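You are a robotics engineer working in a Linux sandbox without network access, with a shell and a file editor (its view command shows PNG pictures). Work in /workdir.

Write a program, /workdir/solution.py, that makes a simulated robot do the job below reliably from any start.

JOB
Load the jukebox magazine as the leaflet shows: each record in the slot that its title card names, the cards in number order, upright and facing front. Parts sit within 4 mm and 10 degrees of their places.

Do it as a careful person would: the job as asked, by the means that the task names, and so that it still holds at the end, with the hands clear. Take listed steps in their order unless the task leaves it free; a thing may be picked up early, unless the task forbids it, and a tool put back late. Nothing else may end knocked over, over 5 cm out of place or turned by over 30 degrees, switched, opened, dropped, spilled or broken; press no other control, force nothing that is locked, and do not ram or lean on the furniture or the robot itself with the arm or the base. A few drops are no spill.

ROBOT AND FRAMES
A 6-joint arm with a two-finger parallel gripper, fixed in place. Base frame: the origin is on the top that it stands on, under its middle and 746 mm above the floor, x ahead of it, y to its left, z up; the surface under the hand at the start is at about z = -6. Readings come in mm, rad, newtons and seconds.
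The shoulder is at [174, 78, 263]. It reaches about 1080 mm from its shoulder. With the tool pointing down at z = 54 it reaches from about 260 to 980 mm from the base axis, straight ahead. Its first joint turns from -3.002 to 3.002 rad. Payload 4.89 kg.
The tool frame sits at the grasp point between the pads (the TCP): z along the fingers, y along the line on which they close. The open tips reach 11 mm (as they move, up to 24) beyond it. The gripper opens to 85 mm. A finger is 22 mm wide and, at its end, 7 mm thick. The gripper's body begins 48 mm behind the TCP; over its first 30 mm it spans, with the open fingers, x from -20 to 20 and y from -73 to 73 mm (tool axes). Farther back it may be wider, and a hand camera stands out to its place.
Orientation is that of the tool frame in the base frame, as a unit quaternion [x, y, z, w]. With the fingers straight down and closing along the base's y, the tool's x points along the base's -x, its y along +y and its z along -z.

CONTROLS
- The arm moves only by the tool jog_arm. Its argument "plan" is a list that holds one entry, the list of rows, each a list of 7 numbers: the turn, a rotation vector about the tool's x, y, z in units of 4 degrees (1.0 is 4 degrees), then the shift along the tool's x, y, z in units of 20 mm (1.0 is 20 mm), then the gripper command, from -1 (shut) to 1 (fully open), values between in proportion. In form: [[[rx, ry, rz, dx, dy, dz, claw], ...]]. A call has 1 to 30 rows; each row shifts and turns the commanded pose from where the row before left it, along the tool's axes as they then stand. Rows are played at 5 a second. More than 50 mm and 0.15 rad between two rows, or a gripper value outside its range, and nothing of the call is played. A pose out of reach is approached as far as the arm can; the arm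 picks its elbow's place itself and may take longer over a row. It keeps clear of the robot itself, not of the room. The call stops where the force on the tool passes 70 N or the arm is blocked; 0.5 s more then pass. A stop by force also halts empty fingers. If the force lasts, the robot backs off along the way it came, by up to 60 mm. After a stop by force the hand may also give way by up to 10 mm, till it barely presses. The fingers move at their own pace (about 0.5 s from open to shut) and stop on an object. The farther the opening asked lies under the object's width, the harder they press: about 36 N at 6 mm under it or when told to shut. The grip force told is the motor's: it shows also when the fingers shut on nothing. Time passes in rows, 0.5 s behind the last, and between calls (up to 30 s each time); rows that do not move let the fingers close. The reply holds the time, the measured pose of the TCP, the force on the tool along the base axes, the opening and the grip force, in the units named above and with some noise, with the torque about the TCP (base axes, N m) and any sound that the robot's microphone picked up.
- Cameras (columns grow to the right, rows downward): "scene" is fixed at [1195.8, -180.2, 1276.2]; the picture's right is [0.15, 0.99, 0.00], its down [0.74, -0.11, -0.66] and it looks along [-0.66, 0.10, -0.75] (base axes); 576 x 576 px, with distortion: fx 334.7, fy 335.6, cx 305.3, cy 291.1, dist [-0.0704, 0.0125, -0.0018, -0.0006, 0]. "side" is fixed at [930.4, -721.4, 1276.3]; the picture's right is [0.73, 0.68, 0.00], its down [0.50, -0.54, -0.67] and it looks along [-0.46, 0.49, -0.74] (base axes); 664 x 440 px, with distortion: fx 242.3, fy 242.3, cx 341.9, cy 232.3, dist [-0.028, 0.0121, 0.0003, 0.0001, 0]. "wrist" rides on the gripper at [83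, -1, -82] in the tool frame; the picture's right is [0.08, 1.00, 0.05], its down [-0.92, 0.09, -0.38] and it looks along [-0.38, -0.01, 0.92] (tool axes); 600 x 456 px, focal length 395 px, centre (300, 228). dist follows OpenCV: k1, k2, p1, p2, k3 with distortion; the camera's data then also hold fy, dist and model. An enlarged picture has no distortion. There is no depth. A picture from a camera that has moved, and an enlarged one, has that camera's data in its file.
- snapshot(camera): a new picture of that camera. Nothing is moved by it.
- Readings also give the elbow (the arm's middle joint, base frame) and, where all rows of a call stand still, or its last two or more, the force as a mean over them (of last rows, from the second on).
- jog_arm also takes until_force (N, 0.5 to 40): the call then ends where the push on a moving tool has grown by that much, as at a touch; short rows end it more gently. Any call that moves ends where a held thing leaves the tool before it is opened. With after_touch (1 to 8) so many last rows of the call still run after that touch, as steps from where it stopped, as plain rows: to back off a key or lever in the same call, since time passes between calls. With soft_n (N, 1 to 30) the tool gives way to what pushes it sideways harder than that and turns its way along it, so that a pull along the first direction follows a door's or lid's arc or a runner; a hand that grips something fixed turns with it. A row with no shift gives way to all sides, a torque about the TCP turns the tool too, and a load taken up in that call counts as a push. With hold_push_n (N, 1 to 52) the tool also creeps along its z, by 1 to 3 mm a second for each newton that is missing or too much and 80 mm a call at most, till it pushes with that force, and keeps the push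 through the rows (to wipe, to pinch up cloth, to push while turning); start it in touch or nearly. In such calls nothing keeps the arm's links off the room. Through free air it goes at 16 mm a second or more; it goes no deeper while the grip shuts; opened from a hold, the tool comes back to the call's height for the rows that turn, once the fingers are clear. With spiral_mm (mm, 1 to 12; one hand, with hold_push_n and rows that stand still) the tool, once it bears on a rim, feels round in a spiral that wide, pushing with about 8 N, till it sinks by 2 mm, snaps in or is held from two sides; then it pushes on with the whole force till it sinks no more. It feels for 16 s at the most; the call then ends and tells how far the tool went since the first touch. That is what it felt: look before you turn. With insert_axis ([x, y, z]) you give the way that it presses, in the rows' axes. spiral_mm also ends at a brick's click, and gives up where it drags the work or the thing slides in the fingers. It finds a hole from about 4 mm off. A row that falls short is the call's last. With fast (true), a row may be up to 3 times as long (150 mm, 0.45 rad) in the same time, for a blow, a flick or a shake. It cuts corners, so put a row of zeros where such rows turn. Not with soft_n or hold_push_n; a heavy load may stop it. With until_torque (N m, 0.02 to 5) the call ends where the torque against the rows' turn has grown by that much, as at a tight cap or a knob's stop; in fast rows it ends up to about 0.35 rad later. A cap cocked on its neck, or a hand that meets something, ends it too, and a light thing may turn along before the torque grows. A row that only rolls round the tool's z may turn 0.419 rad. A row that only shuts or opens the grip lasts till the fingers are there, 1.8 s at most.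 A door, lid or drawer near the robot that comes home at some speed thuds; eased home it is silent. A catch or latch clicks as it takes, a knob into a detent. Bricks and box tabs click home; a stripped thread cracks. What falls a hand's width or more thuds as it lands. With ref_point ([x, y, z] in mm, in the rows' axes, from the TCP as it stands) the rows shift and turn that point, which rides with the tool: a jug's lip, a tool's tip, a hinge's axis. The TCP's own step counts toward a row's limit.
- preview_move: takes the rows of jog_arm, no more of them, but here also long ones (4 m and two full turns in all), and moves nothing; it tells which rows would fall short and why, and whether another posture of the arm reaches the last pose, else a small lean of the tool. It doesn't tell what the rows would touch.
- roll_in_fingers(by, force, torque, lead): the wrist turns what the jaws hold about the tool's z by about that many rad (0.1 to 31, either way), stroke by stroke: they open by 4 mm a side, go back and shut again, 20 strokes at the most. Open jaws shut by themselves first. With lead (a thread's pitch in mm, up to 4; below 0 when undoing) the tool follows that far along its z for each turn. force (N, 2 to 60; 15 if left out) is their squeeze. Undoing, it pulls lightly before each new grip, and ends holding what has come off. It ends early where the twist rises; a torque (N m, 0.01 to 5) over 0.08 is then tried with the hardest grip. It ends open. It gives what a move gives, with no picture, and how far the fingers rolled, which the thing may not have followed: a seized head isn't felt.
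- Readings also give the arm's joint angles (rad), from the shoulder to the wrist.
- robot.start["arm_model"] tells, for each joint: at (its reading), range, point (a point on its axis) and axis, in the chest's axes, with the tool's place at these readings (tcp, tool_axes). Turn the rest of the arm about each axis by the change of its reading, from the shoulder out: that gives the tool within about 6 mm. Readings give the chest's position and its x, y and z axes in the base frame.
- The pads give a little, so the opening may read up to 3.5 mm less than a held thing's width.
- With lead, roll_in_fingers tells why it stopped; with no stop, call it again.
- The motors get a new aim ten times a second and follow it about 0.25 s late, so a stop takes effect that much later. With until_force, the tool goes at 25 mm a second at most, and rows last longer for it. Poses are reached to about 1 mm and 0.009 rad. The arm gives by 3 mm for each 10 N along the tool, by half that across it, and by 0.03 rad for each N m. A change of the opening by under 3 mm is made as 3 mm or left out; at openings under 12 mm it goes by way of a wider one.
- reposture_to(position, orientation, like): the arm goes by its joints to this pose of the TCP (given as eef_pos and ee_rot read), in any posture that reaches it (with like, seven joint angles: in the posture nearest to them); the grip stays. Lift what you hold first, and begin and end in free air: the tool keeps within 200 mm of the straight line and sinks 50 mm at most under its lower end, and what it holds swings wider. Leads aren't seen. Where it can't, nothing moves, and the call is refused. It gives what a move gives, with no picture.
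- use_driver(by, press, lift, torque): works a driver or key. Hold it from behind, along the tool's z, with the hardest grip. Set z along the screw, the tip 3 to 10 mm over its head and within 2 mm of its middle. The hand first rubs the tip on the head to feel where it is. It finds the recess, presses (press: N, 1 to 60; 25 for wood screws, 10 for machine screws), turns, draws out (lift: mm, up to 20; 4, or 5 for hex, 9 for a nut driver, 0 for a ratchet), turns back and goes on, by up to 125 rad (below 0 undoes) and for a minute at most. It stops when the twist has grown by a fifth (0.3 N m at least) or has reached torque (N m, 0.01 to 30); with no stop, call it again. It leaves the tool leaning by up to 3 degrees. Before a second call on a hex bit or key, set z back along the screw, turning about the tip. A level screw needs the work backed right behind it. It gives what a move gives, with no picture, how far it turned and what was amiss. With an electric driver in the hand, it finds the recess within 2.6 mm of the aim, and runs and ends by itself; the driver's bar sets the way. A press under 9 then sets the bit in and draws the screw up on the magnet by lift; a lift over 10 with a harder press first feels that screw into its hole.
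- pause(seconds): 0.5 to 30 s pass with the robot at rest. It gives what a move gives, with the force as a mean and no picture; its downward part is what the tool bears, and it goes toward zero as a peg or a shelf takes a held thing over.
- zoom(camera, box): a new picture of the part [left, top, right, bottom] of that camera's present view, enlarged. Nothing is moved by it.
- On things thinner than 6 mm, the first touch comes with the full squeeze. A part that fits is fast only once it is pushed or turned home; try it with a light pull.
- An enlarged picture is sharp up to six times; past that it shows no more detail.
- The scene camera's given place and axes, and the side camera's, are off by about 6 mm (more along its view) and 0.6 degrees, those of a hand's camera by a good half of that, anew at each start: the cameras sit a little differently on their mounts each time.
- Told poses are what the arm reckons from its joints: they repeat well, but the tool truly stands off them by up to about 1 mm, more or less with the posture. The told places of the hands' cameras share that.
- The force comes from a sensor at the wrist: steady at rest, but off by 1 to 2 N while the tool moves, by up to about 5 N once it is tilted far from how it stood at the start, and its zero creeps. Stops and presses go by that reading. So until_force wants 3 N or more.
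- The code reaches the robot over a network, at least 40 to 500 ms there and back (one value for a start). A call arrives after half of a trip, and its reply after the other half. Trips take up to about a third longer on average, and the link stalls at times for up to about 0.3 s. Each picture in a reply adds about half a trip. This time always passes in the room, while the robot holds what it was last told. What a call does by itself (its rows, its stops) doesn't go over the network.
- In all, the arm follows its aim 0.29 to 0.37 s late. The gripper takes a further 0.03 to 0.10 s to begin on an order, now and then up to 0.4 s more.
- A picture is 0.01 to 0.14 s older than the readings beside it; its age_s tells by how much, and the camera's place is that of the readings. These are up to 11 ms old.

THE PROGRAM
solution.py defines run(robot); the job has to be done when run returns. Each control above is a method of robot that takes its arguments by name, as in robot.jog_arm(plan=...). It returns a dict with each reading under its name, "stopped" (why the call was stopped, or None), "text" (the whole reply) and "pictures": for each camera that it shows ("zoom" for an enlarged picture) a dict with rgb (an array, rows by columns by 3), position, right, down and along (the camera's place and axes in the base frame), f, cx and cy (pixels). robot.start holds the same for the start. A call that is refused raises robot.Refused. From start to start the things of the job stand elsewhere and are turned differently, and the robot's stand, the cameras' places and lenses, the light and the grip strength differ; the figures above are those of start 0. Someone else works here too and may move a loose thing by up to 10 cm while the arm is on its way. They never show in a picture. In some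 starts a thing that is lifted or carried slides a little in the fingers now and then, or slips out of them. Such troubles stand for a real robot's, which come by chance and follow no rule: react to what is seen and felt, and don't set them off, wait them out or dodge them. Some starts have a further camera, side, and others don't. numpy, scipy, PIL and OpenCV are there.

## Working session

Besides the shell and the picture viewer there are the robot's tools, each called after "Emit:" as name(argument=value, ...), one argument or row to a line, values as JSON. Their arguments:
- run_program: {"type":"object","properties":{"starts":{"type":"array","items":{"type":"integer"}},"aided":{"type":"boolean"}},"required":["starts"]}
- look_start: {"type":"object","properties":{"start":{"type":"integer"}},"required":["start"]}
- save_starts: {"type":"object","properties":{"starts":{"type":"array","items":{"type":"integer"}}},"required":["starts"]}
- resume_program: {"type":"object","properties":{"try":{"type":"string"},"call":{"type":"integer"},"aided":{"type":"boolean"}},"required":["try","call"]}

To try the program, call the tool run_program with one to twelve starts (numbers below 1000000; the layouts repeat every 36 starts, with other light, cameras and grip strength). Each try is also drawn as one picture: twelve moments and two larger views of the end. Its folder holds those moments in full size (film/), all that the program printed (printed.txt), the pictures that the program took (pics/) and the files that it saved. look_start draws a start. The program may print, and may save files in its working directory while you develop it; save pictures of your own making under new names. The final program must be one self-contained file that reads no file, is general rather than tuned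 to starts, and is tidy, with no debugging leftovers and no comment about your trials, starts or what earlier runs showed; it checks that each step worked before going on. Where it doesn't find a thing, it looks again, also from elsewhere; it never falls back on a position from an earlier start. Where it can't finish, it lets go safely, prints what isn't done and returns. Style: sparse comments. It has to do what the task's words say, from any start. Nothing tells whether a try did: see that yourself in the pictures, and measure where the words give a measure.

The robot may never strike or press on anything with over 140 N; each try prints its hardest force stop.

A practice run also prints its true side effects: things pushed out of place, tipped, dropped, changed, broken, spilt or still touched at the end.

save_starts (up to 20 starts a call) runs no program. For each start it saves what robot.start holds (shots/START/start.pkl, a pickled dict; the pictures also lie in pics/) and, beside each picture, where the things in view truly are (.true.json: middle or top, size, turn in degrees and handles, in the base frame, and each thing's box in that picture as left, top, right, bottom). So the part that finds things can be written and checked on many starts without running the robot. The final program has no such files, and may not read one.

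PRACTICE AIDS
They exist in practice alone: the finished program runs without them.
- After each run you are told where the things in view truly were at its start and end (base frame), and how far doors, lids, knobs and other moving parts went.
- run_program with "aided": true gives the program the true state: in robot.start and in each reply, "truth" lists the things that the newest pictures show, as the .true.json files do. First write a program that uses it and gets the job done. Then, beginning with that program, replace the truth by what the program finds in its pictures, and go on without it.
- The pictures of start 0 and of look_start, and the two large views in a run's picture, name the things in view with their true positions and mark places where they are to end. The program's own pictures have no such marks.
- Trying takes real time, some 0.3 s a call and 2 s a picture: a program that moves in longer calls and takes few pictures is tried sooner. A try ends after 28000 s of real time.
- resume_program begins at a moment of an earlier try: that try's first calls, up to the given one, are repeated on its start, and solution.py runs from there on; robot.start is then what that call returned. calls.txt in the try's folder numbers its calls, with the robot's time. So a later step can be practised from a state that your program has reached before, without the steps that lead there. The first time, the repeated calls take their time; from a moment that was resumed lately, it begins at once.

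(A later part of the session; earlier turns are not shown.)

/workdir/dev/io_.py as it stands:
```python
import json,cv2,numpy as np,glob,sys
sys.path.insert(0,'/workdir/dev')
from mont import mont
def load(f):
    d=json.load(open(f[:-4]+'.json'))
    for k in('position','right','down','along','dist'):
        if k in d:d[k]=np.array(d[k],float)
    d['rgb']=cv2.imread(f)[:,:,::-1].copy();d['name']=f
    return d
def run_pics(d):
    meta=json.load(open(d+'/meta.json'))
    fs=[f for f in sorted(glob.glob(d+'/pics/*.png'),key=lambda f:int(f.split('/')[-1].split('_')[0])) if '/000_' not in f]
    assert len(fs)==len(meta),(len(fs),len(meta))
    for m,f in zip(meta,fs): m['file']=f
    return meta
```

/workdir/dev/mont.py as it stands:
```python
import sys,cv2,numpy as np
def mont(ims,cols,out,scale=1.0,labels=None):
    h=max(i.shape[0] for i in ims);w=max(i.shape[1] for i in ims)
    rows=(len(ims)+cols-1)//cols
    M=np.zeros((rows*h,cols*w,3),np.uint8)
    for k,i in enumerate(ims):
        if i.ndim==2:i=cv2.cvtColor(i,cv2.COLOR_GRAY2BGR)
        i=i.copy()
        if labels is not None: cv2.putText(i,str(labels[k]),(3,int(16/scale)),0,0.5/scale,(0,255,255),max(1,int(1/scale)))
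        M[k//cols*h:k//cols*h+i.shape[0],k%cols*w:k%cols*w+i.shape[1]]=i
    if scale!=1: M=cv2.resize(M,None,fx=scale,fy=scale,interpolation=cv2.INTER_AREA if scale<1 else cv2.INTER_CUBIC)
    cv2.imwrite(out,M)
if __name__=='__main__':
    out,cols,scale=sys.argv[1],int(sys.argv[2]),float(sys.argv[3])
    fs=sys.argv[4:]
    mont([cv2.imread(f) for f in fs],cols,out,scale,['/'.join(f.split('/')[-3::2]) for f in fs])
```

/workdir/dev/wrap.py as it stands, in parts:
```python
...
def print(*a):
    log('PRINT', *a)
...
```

```bash
cd /workdir && cat src/p_job.py dev/wrap.py dev/S.py dev/show.py
```

```text
COLOURS = {'red': 0.0, 'orange': 0.33, 'yellow': 0.78, 'green': 2.1, 'blue': -2.35, 'purple': -1.45}


def likeness(rgb, colour):
    """1 where a pixel has about this hue and is not greyish."""
    rgb = np.nan_to_num(rgb)
    vivid = np.ptp(rgb, axis=-1) / (rgb.max(-1) + 10)
    return np.clip(vivid / 0.15 - 1.3, 0, 1) * np.clip(3 - abs(wrap(hue(rgb) - hue(colour))) / 0.2, 0, 1)


class Part:
    def __init__(self, kind, frame, colour):
        self.frame, self.home, self.colour = frame, frame, colour
        self.name = min(COLOURS, key=lambda name: abs(wrap(COLOURS[name] - hue(colour)))) + ' ' + kind
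        self.number = self.place = None
        self.done = False


class Eyes:
    def __init__(self, robot, arm):
        self.robot, self.arm, self.mount = robot, arm, np.zeros(6)
        view = View(robot.start['pictures']['wrist'], self.mount)
        self.camera = Frame(arm.pose.local(view.eye), arm.pose.axes.T @ view.axes)
        self.f, self.size = view.f, np.array(view.rgb.shape[1::-1])

    def picture(self, target=None, span=None):
        """A picture from where the hand is, enlarged to span mm around the target."""
        self.arm.settle()
        middle = half = self.size / 2
        if span:
            d = self.camera.local(self.arm.pose.local(target))
            half = half * min(1, span * self.f / d[2] / self.size[1])
            middle = np.clip(middle + d[:2] / d[2] * self.f, half, self.size - half)
        reply = self.robot.zoom(camera='wrist', box=np.r_[middle - half, middle + half].tolist())
        return View(reply['pictures']['zoom'], self.mount)

    def look(self, eye, target, head, span=None):
        sight, d = self.camera.axes @ [0, -0.12, 1], (target - eye) @ about_z(head)
        axes = tool_axes(head, np.arctan2(-d[0], -d[2]) - np.arctan2(-sight[0], sight[2]))
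        if not self.arm.travel(Frame(eye - axes @ self.camera.origin, axes)) and self.arm.stopped:
            raise Trouble(f'the arm was stopped ({self.arm.stopped})')
        return self.picture(target, span)


class Job:
    def __init__(self, robot):
        self.arm = Arm(robot)
        self.eyes = Eyes(robot, self.arm)
        self.magazine = self.table = self.figures = None
        self.records, self.cards = [], []

    def look(self, frame, eye, target, head, span=None):
        """Looks from and at points (mm) of a frame, with the hand turned by head degrees from it."""
        level = Frame(frame.origin, frame.yaw)
        return self.eyes.look(level(eye), level(target), level.yaw + np.radians(head), span)

    def rise(self, height):
        if self.arm.pose.origin[2] < height:
            self.arm.move(self.arm.aim.at_height(height), step=30)

    def find_magazine(self):
        side, doubtful = np.sign(heading(self.arm.pose.origin) + 0.3), []
        for radius, azimuth in [(640, 0.6), (640, 0), (640, -0.6), (520, -1.2), (520, -0.3), (520, 0.3), (520, 1.2)]:
            self.rise(420)
            spot = about_z(side * azimuth - 0.3) @ [radius, 0, 0]
            score, guess = guess_magazine(self.eyes.look(spot + 570 * UP, spot, heading(spot) + 0.15))
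            if score <= 0.75:
                doubtful.append((score, guess))
            elif self.measure_magazine(guess):
                return
        for _, guess in sorted(doubtful, key=lambda entry: -entry[0])[:2]:
            self.rise(420)
            if self.measure_magazine(guess_magazine(self.look(guess, (0, -60, 480), (0, 40, 0), -90))[1]):
                return
        raise Trouble('the magazine was not found')

    def measure_magazine(self, guess):
        sightings = []
        for eye, head, span in [((-60, -90, 340), -112, 240), ((0, -90, 330), 90, 240), ((90, -100, 290), 0, 280), ((30, -210, 240), -82, 230)]:
            view = self.look(guess, eye, (0, 0, 0), head, span)
            pixels = match_marks(view, guess, 10 if sightings else 60, 0.2, 7 if sightings else 10)
            if pixels is not None:
                sightings.append((view, pixels))
                guess = refit_magazine(view, pixels, guess)
            elif not sightings and head == 90:
                return False
        if len(sightings) < 3:
            return False
        if self.table is None:
            self.table = self.feel_table(Frame(guess(60, -130, 0), tool_axes(guess.yaw - 1.4)))
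        self.magazine, self.eyes.mount, misfit = calibrate(sightings, guess, self.table)
        self.figures = strip_figures(sightings[-1][0], self.magazine)
        return misfit < 0.5

    def feel_table(self, pose):
        self.arm.open(0)
        self.arm.move(pose.at_height(150), pose.at_height(TIP + 20), step=25)
        height = self.arm.touch(pose.at_height(TIP - 30)).origin[2] - TIP
        self.arm.move(pose.at_height(150))
        self.arm.open(85)
        return height

    def survey_cards(self):
        magazine, scale = self.magazine, self.magazine.scale
        area = magazine(grid(np.arange(150, 450, 2.0), np.arange(-200, 300, 1.5), CARD_HEIGHT))
        yaws, scores = magazine.yaw + np.radians(np.arange(-42, 43, 3)), []
        for eye, head, behind in [((280, -210, 270), -85, 0), ((330, -120, 330), -60, 0), ((300, 220, 360), 90, np.pi)]:
            view = self.look(magazine, eye, (280, 30, -30), head, 360)
            new = [frame for frame, score in find_cards(view, area, yaws + behind, scale, 6) if score > 0.7
                   and all(np.linalg.norm(frame.origin - card.frame.origin) > 25 for card in self.cards)]
            if new:
                middle = Frame(np.mean([frame.origin for frame in new], 0), new[0].yaw)
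                views = [self.look(middle, (110, -170, 310), (0, 0, 0), -50, 230),
                         self.look(middle, (-40, -230, 290), (0, 0, 0), -95, 200)]
                for frame in new:
                    frame, support = fit_outline(views, CARD_STANDING, frame, [3, 3, 1, 0.03, 0.01, 0.03], (2, 1.5, 1))
                    if support > 0.55:
                        self.cards.append(Part('card', frame, card_colour(views, frame)))
                        scores.append(number_scores(views, frame, self.figures))
            if len(self.cards) >= 6:
                break
        if len(self.cards) != 6:
            raise Trouble(f'{len(self.cards)} title cards were found instead of six')
        for card, score, slot in zip(self.cards, scores, linear_sum_assignment(scores, maximize=True)[1]):
            if score[slot] < 0.5:
                raise Trouble(f'the number on the {card.name} cannot be read')
            card.number = slot + 1
        self.cards.sort(key=lambda card: card.number)
        for card, pocket in zip(self.cards, POCKETS):
            card.place = Frame(pocket, 0.0)

    def see_rack(self, shift):
        views = [self.look(self.magazine, (-50, shift - 110, 350), (-270, shift + 20, 60), -30, 430),
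                 self.look(self.magazine, (-50, shift + 100, 350), (-270, shift + 20, 60), 20, 430)]
        return [Part('record', frame, record_colour(views, frame))
                for frame, support in find_records(views, self.magazine) if support > 0.5]

    def survey_records(self):
        for shift in (0, -70, 40):
            found = self.see_rack(shift)
            if len(found) == len(self.cards):
                break
        else:
            raise Trouble(f'{len(found)} records were found instead of six')
        gaps = [[wrap(hue(card.colour) - hue(record.colour)) ** 2 for record in found] for card in self.cards]
        self.records = [found[i] for i in linear_sum_assignment(gaps)[1]]
        for record, card in zip(self.records, self.cards):
            record.name, record.number = card.name.replace('card', 'record'), card.number
            record.place = Frame(MARKS[card.number - 1] + [0, 85.8, RECORD_HEIGHT], -np.pi / 2)

    def seat(self, part):
        return Frame(self.magazine(part.place.origin), self.magazine.axes @ part.place.axes, self.magazine.scale)

    def follow_magazine(self, view):
        """Updates the magazine's place from a picture; tells whether the picture shows it."""
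        for reach, turn, needed in [(130, 0.6, 10), (5, 0.04, 3)]:
            pixels = match_marks(view, self.magazine, reach, turn, needed)
            if pixels is not None:
                self.magazine = refit_magazine(view, pixels, self.magazine)
                return True
        return False

    def refind_magazine(self):
        self.rise(self.magazine(0, 0, 310)[2])
        for x in (0, 70, -70):
            if self.follow_magazine(self.look(self.magazine, (x, -190, 400), (x, 0, 0), -90, 340)):
                return
            score, guess = guess_magazine(self.look(self.magazine, (x, -60, 480), (x, 40, 0), -90))
            if score > 0.6:
                self.magazine = Frame(guess.origin, guess.yaw, self.magazine.scale).at_height(self.magazine.origin[2])
        raise Trouble('the magazine was not found again')

    def see_magazine(self, eye, target, head, span):
        view = self.look(self.magazine, eye, target, head, span)
        if self.follow_magazine(view):
            return view
        self.refind_magazine()
        return self.look(self.magazine, eye, target, head, span)

    def lower(self, seat, margin):
        """Lowers the held part until it bears within margin of its seat, stepping aside as a chamfer pushes it."""
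        free = self.arm.settle()
        for _ in range(5):
            height = self.arm.touch(seat + -6 * UP).origin[2]
            if height - seat.origin[2] < margin:
                return True
            self.arm.move(self.arm.aim + -2 * UP)
            push = (self.arm.rest() - free) * [1, 1, 0]
            if np.linalg.norm(push) < 0.5:
                break
            seat += unit(push)
            self.arm.move(seat.at_height(height + 5))
        return False

    def record_grasp(self, frame):
        lean, radius = 0.35, RECORD_RADIUS - 32 / frame.scale
        return face_grasp(frame, radius * np.sin(lean), radius * np.cos(lean), lean)

    def load_record(self, record):
        arm, grasp = self.arm, self.record_grasp(record.frame)
        arm.open(24)
        arm.move(grasp + -90 * grasp.axes[:, 2])
        rim = self.eyes.picture().sample(record.frame(RECORD_TOP.points[28:50, None] + grid(0, np.arange(-3, 3.1, 0.5), 0)))
        if likeness(rim, record.colour).max(1).mean() < 0.4:
            raise Trouble('it is no longer where it was')
        arm.move(grasp + -42 * grasp.axes[:, 2])
        arm.move(grasp, step=5, until_force=8)
        arm.take(2.0)
        high = grasp + 2 * RECORD_RADIUS * record.frame.scale * UP + record.frame.axes @ [35, 0, 25]
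        arm.move(grasp + 75 * UP, step=15)
        over = Frame(self.magazine(record.place.origin[0] / 2, -30, 0), tool_axes(self.magazine.yaw - np.pi / 2, 0.05))
        arm.move(high, over.at_height(high.origin[2]), step=40)
        if not self.follow_magazine(self.eyes.picture(self.magazine.origin, 260)):
            self.refind_magazine()
        seat = self.record_grasp(self.seat(record))
        arm.move(seat.at_height(high.origin[2]), seat + 85 * UP, step=30)
        arm.travel(seat + 30 * UP, step=4, until_force=5)
        if not self.lower(seat, 32):
            raise Trouble('it does not go into its slot')
        arm.open(9)
        arm.move(arm.aim + -45 * seat.axes[:, 2], step=15)

    def check_record(self, record):
        x = record.place.origin[0]
        self.rise(self.magazine(0, 0, 200)[2])
        self.arm.open(85)
        view = self.see_magazine((x / 2 + 130, -130, 320), (x / 2, 40, 50), -50, 300)
        seat = self.seat(record)
        frame, support = fit_outline([view], RECORD_TOP, seat, [5, 0.2, 5, 0.005, 1e-4, 0.005])
        record.frame = frame
        record.done = support > 0.5 and np.linalg.norm(frame.origin - seat.origin) < 3.5

    def card_grasp(self, card, frame):
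        """Takes the card where the hand, which is wider than the rails, will come down between two records."""
        offsets = np.arange(-20, 21)
        taken = np.array([record.place.origin[0] for record in self.records])
        room = abs(card.place.origin[0] + offsets[:, None] - taken).min(1)
        offset = offsets[(np.minimum(room, 24) - 0.01 * abs(offsets)).argmax()]
        return face_grasp(frame, offset, CARD[2] / 2 - 16 / frame.scale)

    def held_offset(self, view, card):
        """How far the held card's near end is from where the grasp should have it, along and across the card."""
        seat = self.seat(card)
        corner = self.card_grasp(card, seat).local(seat(CARD[0] / 2, 0, -CARD[2] / 2))
        xs, ys = np.arange(-12, 12, 0.2), np.arange(-4, 4.1, 0.2)
        like = likeness(view.sample(self.arm.pose(corner + grid(xs, ys, 0))), card.colour)
        width = like.sum(1) * 0.2
        end = np.cumsum(np.minimum(width, 2.4) - 1.2).argmax()
        profile = like[max(end - 25, 0):end + 1].sum(0) + 1e-6
        return np.array([xs[end], profile @ ys / profile.sum(), 0])

    def load_card(self, card):
        arm, grasp = self.arm, self.card_grasp(card, card.frame)
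        arm.open(20)
        arm.move(grasp.at_height(self.magazine(0, 0, 190)[2]), grasp + 45 * UP)
        edge = self.eyes.picture().sample(card.frame(grid(np.arange(0, 38, 2), np.arange(-3, 3.1, 0.5), CARD[2] / 2)))
        if likeness(edge, card.colour).max(1).mean() < 0.4:
            raise Trouble('it is no longer where it was')
        arm.move(grasp + 22 * UP)
        arm.move(grasp, step=4, until_force=8)
        arm.take(3.0)
        arm.move(grasp + 24 * UP, step=8)
        height = self.magazine(0, 0, 53)[2] + 8
        station = Frame(self.magazine(30, -125, 80), tool_axes(self.magazine.yaw, 0, 0.27))
        out = Frame(self.magazine(max(self.magazine.local(grasp.origin)[0], 200), -125, 0), tool_axes(self.magazine.yaw))
        arm.move(grasp.at_height(height), out.at_height(height), station, step=35)
        if not self.follow_magazine(self.eyes.picture()):
            self.refind_magazine()
        seat = self.card_grasp(card, self.seat(card))
        arm.move(seat.at_height(height + 60) + self.magazine.axes @ [0, -50, 0], seat.at_height(height + 60), step=30)
        arm.move(seat.at_height(height), step=15)
        view = self.eyes.picture()
        self.follow_magazine(view)
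        offset = self.held_offset(view, card)
        seat = self.card_grasp(card, self.seat(card)) + arm.pose.axes @ -offset * (abs(offset[0]) < 2.5)
        arm.travel(seat + 15 * UP, step=4, until_force=5)
        if not self.lower(seat, 2.5):
            print('not seated')
        arm.open(10)
        arm.move(arm.aim + 20 * UP, step=7)

    def check_card(self, card):
        x, y, _ = card.place.origin
        self.rise(self.magazine(0, 0, 170)[2])
        self.arm.open(85)
        view = self.see_magazine((x / 2 + 110, -190, 240), (x / 2, -25, -10), -55, 200)
        seat = self.seat(card)
        frame, support = fit_outline([view], CARD_STANDING, seat, [3, 3, 0.3, 0.2, 0.02, 0.02], (2.5, 2, 1.5, 1))
        card.frame = frame
        card.done = support > 0.5 and np.linalg.norm(frame.origin - seat.origin) < 3 and abs(frame.axes[2, 1]) < 0.13

    def run(self):
        self.find_magazine()
        self.survey_cards()
        self.survey_records()
        for parts, load, check in [(self.records, self.load_record, self.check_record), (self.cards, self.load_card, self.check_card)]:
            for part in parts:
                try:
                    load(part)
                    check(part)
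                except Trouble as trouble:
                    print(part.name, trouble)
                    self.lost(part)

    def lost(self, part):
        here = Frame(self.arm.pose.at_height(self.table).origin, self.magazine.yaw)
        self.arm.open(10)
        self.rise(300)
        self.arm.open(85)
        self.look(here, (60, 0, 420), (0, 0, 0), 0, 400)
        self.look(here, (0, -160, 400), (0, 0, 0), -90, 400)


def run(robot):
    Job(robot).run()


# ---- development wrapper: logging only ----
import builtins, json, sys, traceback
np.set_printoptions(suppress=True, precision=1, linewidth=220)
class G: T = {}; meta = []; clock = 0; job = None
def log(*a):
    with open('log.txt', 'a') as f: builtins.print('%6.1f' % G.clock, *a, file=f)
def print(*a):
    log('PRINT', *a)
def callers():
    out, f = [], sys._getframe(2)
    while f:
        n = f.f_code.co_name
        if f.f_globals is globals() and n not in ('inner', 'run', 'call', 'picture', 'look', '<listcomp>'): out.append(n)
        f = f.f_back
    return '/'.join(out[::-1])
def tname(p): return p.name.replace('card', 'title card')
def tmag():
    m = G.T.get('record magazine')
    if not m: return G.job.magazine
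    s = (m['size'][0] + m['size'][1]) / (271 + 234.2); yaw = np.radians(m['yaw'])
    if G.job.magazine is not None and abs(wrap(G.job.magazine.yaw - yaw)) < 0.015: yaw = G.job.magazine.yaw
    return Frame(np.array(m['centre']) + about_z(yaw) @ [0, -40.2 * s, 28.3 * s], yaw, s)
class Spy:
    def __init__(self, robot):
        self._r = robot; self.start = {k: v for k, v in robot.start.items() if k != 'truth'}; self.Refused = robot.Refused
        self._note(robot.start)
    def _note(self, r):
        G.clock = r.get('clock', G.clock)
        for t in r.get('truth', []):
            o = G.T.get(t['name'])
            if o and ('magazine' in t['name']) and np.linalg.norm(np.subtract(o['centre'], t['centre'])) > 1.8: log('MOVED', t['name'], o['centre'], t['centre'])
            G.T[t['name']] = t
    def __getattr__(self, name):
        def call(**k):
            r = getattr(self._r, name)(**k); self._note(r)
            if name in ('zoom', 'snapshot'):
                j = G.job; M = j.magazine
                G.meta.append(dict(tag=callers(), part=getattr(G, 'part', ''), pos=j.arm.pose.origin.tolist(), axes=j.arm.pose.axes.tolist(), truth=dict(G.T), mount=j.eyes.mount.tolist(), table=j.table,
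                                   mag=M and [*M.origin, M.yaw, M.scale], parts={p.name: [p.colour.tolist(), p.frame.origin.tolist(), p.frame.axes.tolist(), p.home.origin.tolist(), p.home.axes.tolist()] for p in j.records + j.cards}))
            if r.get('stopped') and 'until_force' not in k: log('STOP', callers(), r['stopped'])
            for l in r['text'].split('\n'):
                if name == 'jog_arm' and not l.startswith(('clock', 'eef', 'ee_', 'contact_force:', 'ft_', 'grip_', 'joint', 'elbow', 'chest', 'mean f', 'stop')) and 'as much as was asked' not in l: log('NOTE', l)
            return {k: v for k, v in r.items() if k != 'truth'}
        return call
def hook(owner, name, after, before=None):
    d = owner if isinstance(owner, dict) else None
    if (name not in d) if d else not hasattr(owner, name): return
    f = d[name] if d else getattr(owner, name)
    def inner(*a, **k):
        if before: before(*a, **k)
        r = f(*a, **k)
        try: after(r, *a, **k)
        except Exception as e: log('hook failed', name, repr(e))
        return r
    if d: d[name] = inner
    else: setattr(owner, name, inner)
def true_of(p):
    t = G.T.get(tname(p))
    return t and (np.array(t['centre']), t['tilt'], t['yaw'])
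def state(p):
    t, M = true_of(p), tmag()
    return t and f'true {M.local(t[0]) - p.place.origin} tilt {t[1]} yaw {np.degrees(wrap(np.radians(t[2]) - M.yaw)):.0f}'
def where(p):
    t, M = true_of(p), tmag()
    return t and f'at {M.local(t[0])} home{p.home.local(t[0])} tilt {t[1]} yaw {np.degrees(wrap(np.radians(t[2]) - M.yaw)):.0f}'
def setpart(j, p, *a, **k): G.part = p.name; G.p = p
def inhand():
    t = true_of(G.p)
    return t and f'inhand {G.job.arm.pose.local(t[0])} tilt {t[1]}'
g = globals()
hook(g, 'guess_magazine', lambda r, v: log('guess %.2f' % r[0], r[1].origin))
hook(g, 'calibrate', lambda r, *a: log('calib', tmag().local(r[0].origin) if 'record magazine' in G.T else '', 's %.3f' % r[0].scale, r[1][:3], np.degrees(r[1][3:]), 'rms %.2f' % r[2], 'table %.1f' % a[2], G.T.get('record magazine', {}).get('foot_top_z')))
hook(g, 'refit_magazine', lambda r, v, p, o: log('  refit', callers().split('/')[0], np.isfinite(p[:, 0]).sum(), o.local(r.origin)[:2], '%.2f' % np.degrees(r.yaw - o.yaw)))
def _fit(r, *a, **k): G.support = r[1]
hook(g, 'fit_outline', _fit)
def _survey(parts):
    for p in parts:
        t = true_of(p); log('found', p.name, p.number, t and p.frame.local(t[0]), p.colour)
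hook(Job, 'survey_cards', lambda r, j: _survey(j.cards))
hook(Job, 'survey_records', lambda r, j: _survey(j.records))
for _n in ('load_record', 'load_card'): hook(Job, _n, lambda *a: None, lambda j, p: (setpart(j, p), log('LOAD', p.name)))
def _check(r, j, p, *a):
    s = j.seat(p); log('CHECK', p.name, p.done, 'sup %.2f' % G.support, (p.frame.origin - s.origin) @ j.magazine.axes, Rot.from_matrix(s.axes.T @ p.frame.axes).as_rotvec(degrees=True), state(p))
for _n in ('check_record', 'check_card'): hook(Job, _n, _check)
hook(Job, 'held_offset', lambda r, j, v, c: log('  held', r[:2], inhand(), 'want', j.card_grasp(c, j.seat(c)).local(j.seat(c).origin)))
hook(Job, 'follow_magazine', lambda r, *a: r or log('  NOT FOLLOWED', callers()))
def _lower(j, seat, *a): G.seat = seat
hook(Job, 'lower', lambda r, j, seat, *a: log('  lowered', r, (j.arm.pose.origin - seat.origin) @ j.magazine.axes, inhand()), _lower)
hook(Arm, 'rest', lambda r, a: callers().endswith('lower') and log('  press', (a.pose.origin - G.seat.origin) @ G.job.magazine.axes, (r - G.free) @ G.job.magazine.axes))
hook(Arm, 'settle', lambda r, a: setattr(G, 'free', r))
hook(Arm, 'take', lambda r, a, *w: log('  took', a.width, inhand()))
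hook(Job, 'lost', lambda r, j, p: log('LOST', p.name, where(p)), lambda j, p: log('  hand at', j.magazine.local(j.arm.pose.origin)))
hook(Job, '__init__', lambda r, j, robot: None, lambda j, robot: setattr(G, 'job', j))
_run = run
def run(robot):
    try: _run(Spy(robot))
    except Exception: log('CRASH', traceback.format_exc())
    for p in G.job.records + G.job.cards:
        if p.place is not None: log('FINAL', p.name, p.done, state(p))
    json.dump(G.meta, open('meta.json', 'w'))
import glob,sys
for _f in sorted(glob.glob('/workdir/src/[a-y]_*.py')): exec(compile(open(_f).read(),_f,'exec'))
sys.path.insert(0,'/workdir/dev')
from io_ import load,run_pics,mont
np.set_printoptions(suppress=True,precision=2,linewidth=200)
def true_mag(T):
    m=T['record magazine'];s=(m['size'][0]+m['size'][1])/(271+234.2);yaw=np.radians(m['yaw'])
    return Frame(np.array(m['centre'])+about_z(yaw)@[0,-40.2*s,28.8*s],yaw,s)
def bgr(v): return np.ascontiguousarray(np.clip(np.nan_to_num(v.rgb if hasattr(v,'rgb') else v),0,255).astype(np.uint8)[...,::-1])
def mview(m): return View(load(m['file']),np.array(m['mount']))
def mmag(m): return Frame(m['mag'][:3],m['mag'][3],m['mag'][4])
def mtool(m): return Frame(m['pos'],np.array(m['axes']))
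def dots(im,P,col=(255,255,0),r=12):
    for p in np.reshape(P,(-1,2)):
        if np.isfinite(p).all() and abs(p).max()<5000: cv2.circle(im,tuple(np.round(p*16).astype(int)),r,col,-1,cv2.LINE_AA,4)
    return im
from io_ import *
import re
# show.py out cols scale tagregex dirs...
out,cols,scale,pat=sys.argv[1],int(sys.argv[2]),float(sys.argv[3]),sys.argv[4]
ims=[];lab=[]
for d in sys.argv[5:]:
    for m in run_pics(d):
        if re.fullmatch(pat,m['tag']): ims.append(cv2.imread(m['file']));lab.append(d.split('_start')[-1]+' '+m['tag'])
mont(ims,cols,out,scale,lab)
```

```bash
cd /workdir && cat dev/io_.py dev/expA.py dev/expB.py; ls runs; nproc; free -g; python3 dev/show.py dev/m1.png 4 0.5 _run runs/013_start3 runs/013_start13
```

```text
import json,cv2,numpy as np,glob,sys
sys.path.insert(0,'/workdir/dev')
from mont import mont
def load(f):
    d=json.load(open(f[:-4]+'.json'))
    for k in('position','right','down','along','dist'):
        if k in d:d[k]=np.array(d[k],float)
    d['rgb']=cv2.imread(f)[:,:,::-1].copy();d['name']=f
    return d
def run_pics(d):
    meta=json.load(open(d+'/meta.json'))
    fs=[f for f in sorted(glob.glob(d+'/pics/*.png'),key=lambda f:int(f.split('/')[-1].split('_')[0])) if '/000_' not in f]
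    assert len(fs)==len(meta),(len(fs),len(meta))
    for m,f in zip(meta,fs): m['file']=f
    return meta

def reach(w): return np.sqrt(57 ** 2 - (w / 2 - 5) ** 2) - 33
def _run(robot):
    j = Job(robot); a = j.arm
    j.find_magazine(); j.survey_cards()
    M = j.magazine; s = M.scale
    offs = [0, 13.3, -13.3, -20, 27, 2] if s > 1 else [0, 13.3, -13.3, -10, -2, 17]
    spots = []
    for k, (card, off) in enumerate(zip(j.cards, offs)):
        setpart(j, card)
        g = face_grasp(card.frame, off, 19 - 16 / s, 0.07 if k == 0 else 0)
        a.open(20); a.move(g.at_height(170), g + 25 * UP); a.move(g, step=6); a.take(3)
        a.move(g + 24 * UP, step=8)
        stand = Frame(M(150 - 110 * (k % 3), -140 - 85 * (k // 3), 0), M.yaw, s).at_height(j.table + 19 * s)
        put = face_grasp(stand, off, 19 - 16 / s)
        a.move(g.at_height(140), put.at_height(140))
        j.eyes.picture(); log('off', off, inhand(), G.T[tname(card)]['size'])
        tilted = Frame(stand.origin + 2 * UP, stand.axes @ Rot.from_rotvec([0.5 * (-1) ** k, 0, 0]).as_matrix(), s)
        a.move(face_grasp(tilted, off, 19 - 16 / s), step=15); a.open(40); a.move(a.aim.at_height(170), step=15)
    a.open(85)
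    for eye, head in (((40, -300, 300), -90), ((180, -180, 300), 0)): j.look(M, eye, (40, -180, -60), head, 260)
    for k in (0, 3, 1):
        card = j.cards[k]; setpart(j, card)
        t = G.T[tname(card)]; log(t)
        h = M.yaw + wrap(2 * (np.radians(t['yaw']) - M.yaw)) / 2
        p0 = (-0.87, -0.87, 0, -0.7)[k]
        ax = tool_axes(h, p0); w = 38 * s
        corner = np.r_[t['centre'][:2], j.table] + about_z(h) @ [-28 * s, 0, 0]
        g = Frame(corner - ax @ [-11, 0, reach(w + 12)], ax)
        try:
            a.open(w + 12); a.move(g + 200 * UP, g + 12 * UP, step=30); free = a.settle(); a.touch(g + -8 * UP)
            log('touch', a.pose.origin - g.origin, a.rest() - free)
            a.open(w - (2.5 if k == 0 else 8)); log('closed', a.width, w, a.rest() - free, G.T[tname(card)])
            a.move(a.aim + 10 * UP, step=3); a.move(a.aim + 70 * UP, step=15); j.eyes.picture(); log('lifted', a.width, inhand(), G.T[tname(card)])
            ax2 = tool_axes(h, p0 + np.pi / 2)
            put = Frame(corner + 68 * s * UP - ax2 @ [-11, 0, reach(w)], ax2)
            a.move(put + 25 * UP, step=15); j.eyes.picture(); log('turned', a.width, inhand(), G.T[tname(card)])
            a.touch(put + -10 * UP); log('down', a.pose.origin - put.origin, inhand(), G.T[tname(card)])
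            a.open(w + 14); a.move(a.aim + -40 * ax2[:, 2], step=10); j.eyes.picture(); log('free', G.T[tname(card)])
            robot.pause(seconds=4); j.eyes.picture(); log('later', G.T[tname(card)])
        except Trouble as e: log('TROUBLE', e)
        j.rise(230)

def _run(robot):
    j = Job(robot); a = j.arm
    j.find_magazine(); j.survey_cards()
    M = j.magazine; s = M.scale
    H = Frame(np.mean([c.frame.origin for c in j.cards], 0), j.cards[0].frame.yaw, s)
    log('homes', *[H.local(c.frame.origin)[:2] for c in j.cards], (H.origin[2] - j.table) / s)
    rng = np.random.default_rng(int(M.origin[0] * 10))
    for k, card in enumerate(j.cards):
        setpart(j, card)
        try:
            g = face_grasp(card.frame, 13.3, 19 - 16 / s, -0.16)
            a.open(20); a.move(g.at_height(200), g + 25 * UP); a.move(g, step=5, until_force=8); a.take(3)
            a.move(g + 24 * UP, step=8)
            if rng.random() < 0.75: p = g + H.axes @ [rng.uniform(-10, 10), rng.uniform(-70, 0), 48]
            else: p = Frame(M(rng.uniform(-80, 80), rng.uniform(-90, -26), 60), tool_axes(M.yaw, -0.16))
            a.move(g.at_height(p.origin[2]), p, step=30)
            a.open(30)
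        except Trouble as e: log('TROUBLE', e)
        here = Frame(a.pose.at_height(j.table).origin, H.yaw)
        j.rise(250); a.open(85)
        for eye, head in (((-90, -60, 400), -70), ((0, -170, 370), -90), ((130, -60, 390), -45)): j.look(here, eye, (0, 0, 0), head, 330)
        log(card.name, where(card))
        if k == 0 and s > 1.03:
            a.open(0)
            for name, f, x, y in (('plate', card.home, 0, -27), ('back', card.home, 0, 8), ('front', card.home, 0, -8), ('mid', M, 0, -46), ('lip', M, 0, -81), ('side', M, 141, -46)):
                p = Frame(f(x, y, 0), tool_axes(f.yaw)).at_height(j.table + TIP)
                try:
                    a.move(p + 120 * UP, p + 32 * UP, step=30); log(name, (a.touch(p + -4 * UP).origin[2] - p.origin[2]) / s)
                except Trouble as e: log('TROUBLE', e)
                a.move(p + 120 * UP)
002_start1
004_start0
005_start0
006_start1010
006_start3
006_start8
007_start0
008_start0
009_start13
009_start18
009_start2
009_start3
009_start34
009_start8
010_start18
010_start2
010_start54
011_start21
011_start5
011_start8
012_start21
012_start5
013_start11
013_start13
013_start3
013_start32
013_start44
013_start58
014_start44
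2
               total        used        free      shared  buff/cache   available
Mem:               3           0           3           0           0           3
Swap:              0           0           0
```

View /workdir/start0/pics/000_scene.png

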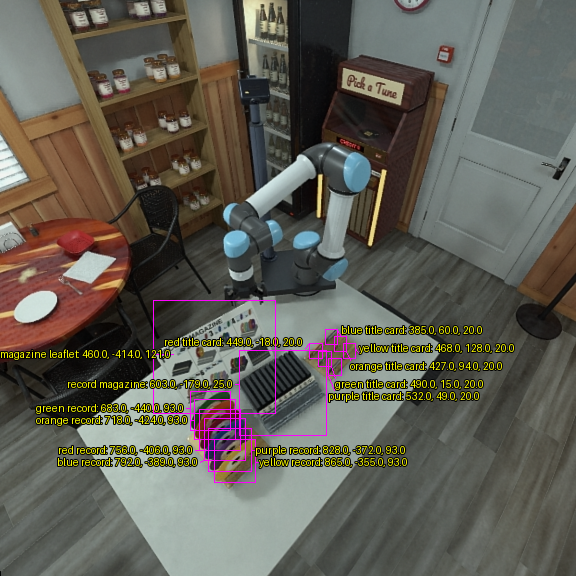

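```bash
cd /workdir && python3 - <<'E'
import sys; sys.path.insert(0,'dev')
from io_ import *
ims=[];lab=[]
for d in ['3','44','13','11','32','58']:
    ms=[m for m in run_pics('runs/013_start'+d) if m['tag']=='_run']
    for k in (7,16):
        if k<len(ms): ims.append(cv2.imread(ms[k]['file']));lab.append(d+' '+str(k))
print(ims[0].shape)
mont(ims,4,'dev/m1.png',0.6,lab)
E
```

```text
(456, 600, 3)
```

View /workdir/dev/m1.png

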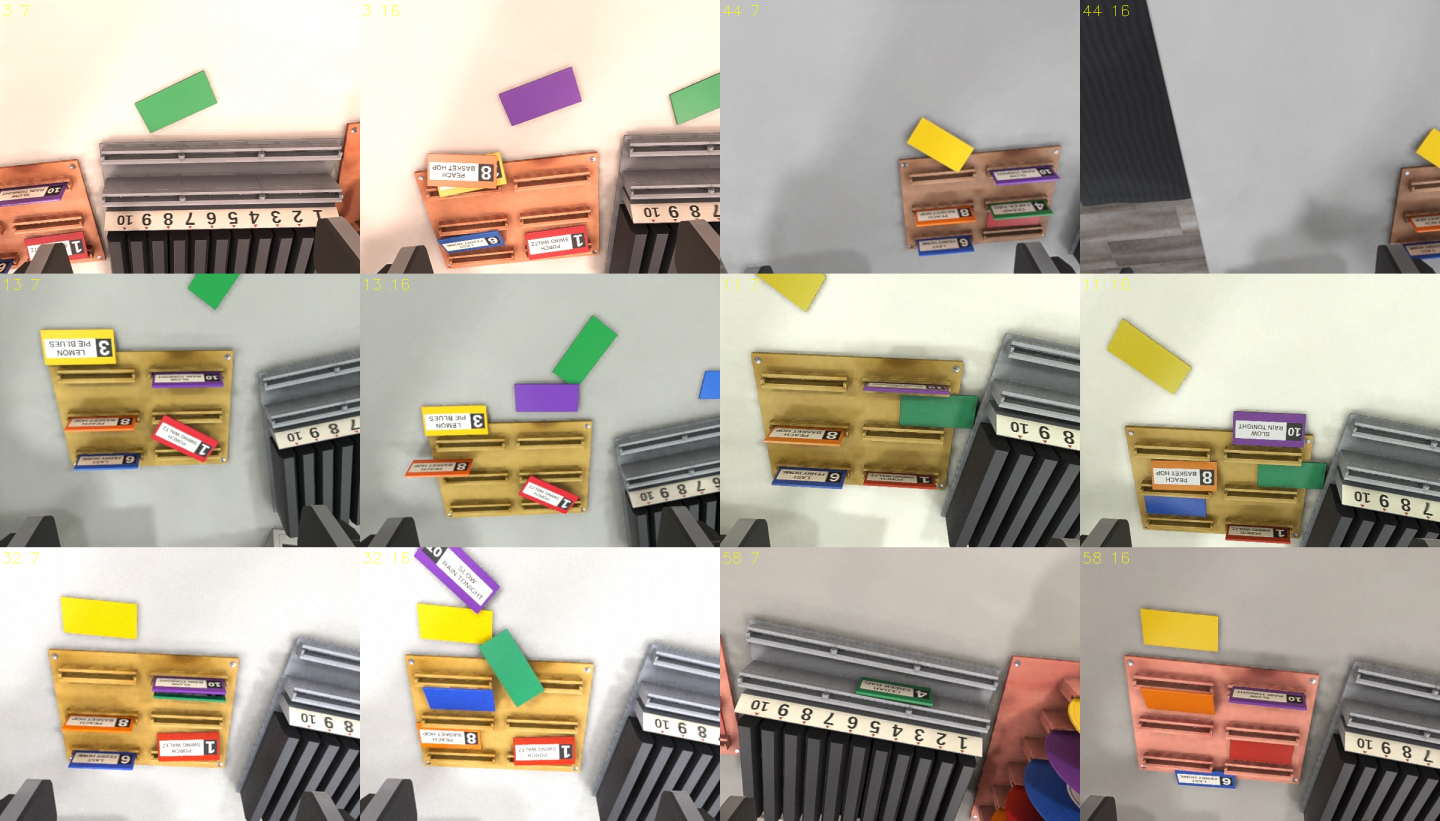

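```bash
cd /workdir && ls runs/004_start0/pics runs/005_start0/pics runs/006_start3/pics runs/006_start1010/pics | head -120; ls shots/5 shots/5/pics
```

```text
runs/004_start0/pics:
000_scene.json
000_scene.png
000_side.json
000_side.png
000_wrist.json
000_wrist.png
005_wrist.json
005_wrist.png
007_wrist.json
007_wrist.png
008_zoom.json
008_zoom.png
009_zoom.json
009_zoom.png
010_zoom.json
010_zoom.png
011_zoom.json
011_zoom.png
013_wrist.json
013_wrist.png
014_zoom.json
014_zoom.png
017_wrist.json
017_wrist.png
018_zoom.json
018_zoom.png

runs/005_start0/pics:
000_scene.json
000_scene.png
000_side.json
000_side.png
000_wrist.json
000_wrist.png
006_wrist.json
006_wrist.png
007_zoom.json
007_zoom.png
008_zoom.json
008_zoom.png
011_wrist.json
011_wrist.png
012_zoom.json
012_zoom.png
016_wrist.json
016_wrist.png
021_wrist.json
021_wrist.png
022_zoom.json
022_zoom.png
023_zoom.json
023_zoom.png
026_wrist.json
026_wrist.png
027_zoom.json
027_zoom.png
031_wrist.json
031_wrist.png
032_zoom.json
032_zoom.png
033_zoom.json
033_zoom.png
034_zoom.json
034_zoom.png
039_wrist.json
039_wrist.png
040_zoom.json
040_zoom.png
041_zoom.json
041_zoom.png
046_zoom.json
046_zoom.png
049_zoom.json
049_zoom.png
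051_zoom.json
051_zoom.png

runs/006_start1010/pics:
000_scene.json
000_scene.png
000_side.json
000_side.png
000_wrist.json
000_wrist.png
005_wrist.json
005_wrist.png
006_zoom.json
006_zoom.png
008_wrist.json
008_wrist.png

runs/006_start3/pics:
000_scene.json
000_scene.png
000_side.json
000_side.png
000_wrist.json
000_wrist.png
005_wrist.json
005_wrist.png
006_zoom.json
006_zoom.png
008_wrist.json
008_wrist.png
shots/5:
pics
start.pkl

shots/5/pics:
000_scene.json
000_scene.png
000_scene.true.json
000_side.json
000_side.png
000_side.true.json
000_wrist.json
000_wrist.png
000_wrist.true.json
```

```bash
cd /workdir && python3 - <<'E'
import sys; sys.path.insert(0,'dev')
from io_ import *
fs=['runs/004_start0/pics/008_zoom.png','runs/006_start3/pics/006_zoom.png','runs/006_start8/pics/006_zoom.png','runs/006_start1010/pics/006_zoom.png']
mont([cv2.imread(f) for f in fs],2,'dev/m1.png',1.0,[f.split('/')[1] for f in fs])
E
```

```text
(no output)
```

View /workdir/dev/m1.png

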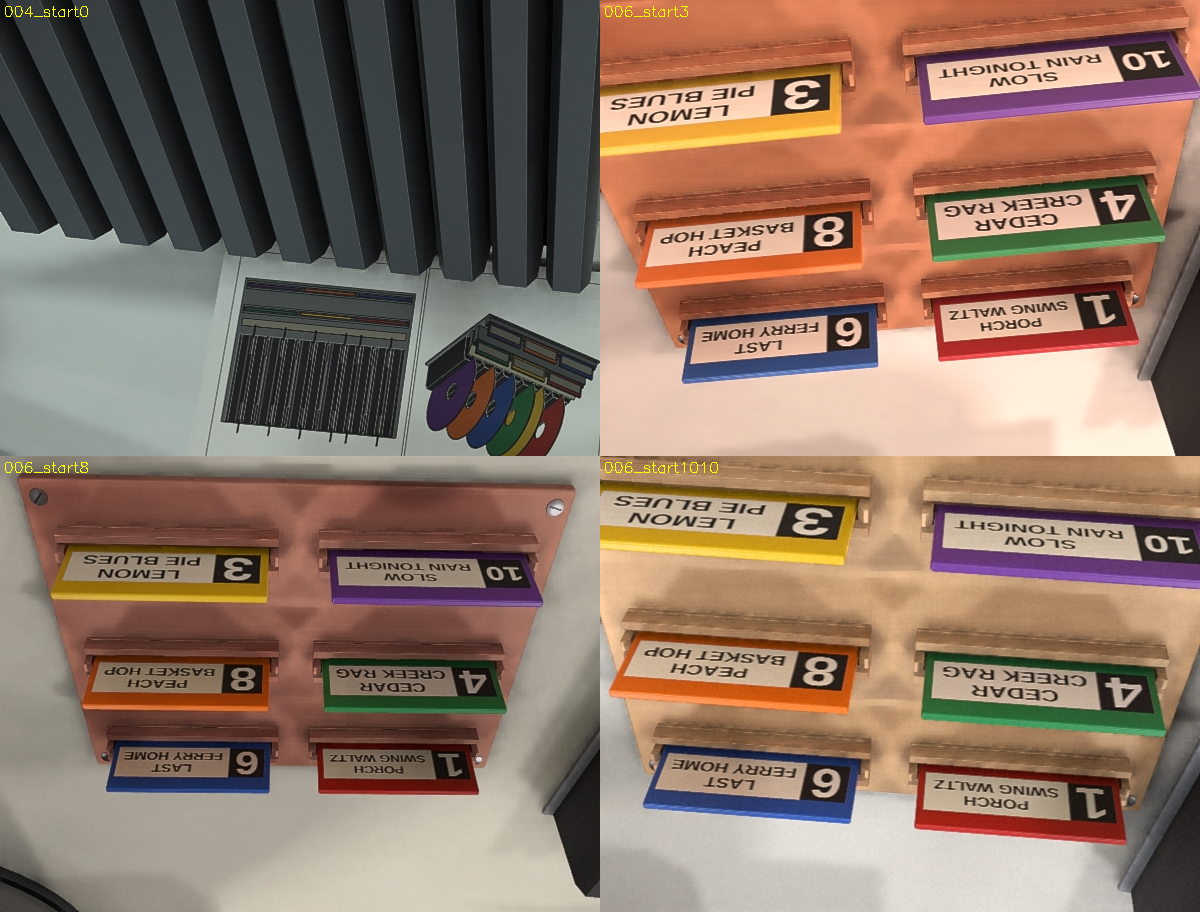

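```bash
cd /workdir && python3 - <<'E'
import sys,glob; sys.path.insert(0,'dev')
from io_ import *
fs=sorted(glob.glob('runs/004_start0/pics/0[01]*zoom.png'))[1:]+sorted(glob.glob('runs/005_start0/pics/0[01]*zoom.png'))
mont([cv2.imread(f) for f in fs],3,'dev/m1.png',0.7,[f[5:8]+f[-13:] for f in fs])
E
```

```text
(no output)
```

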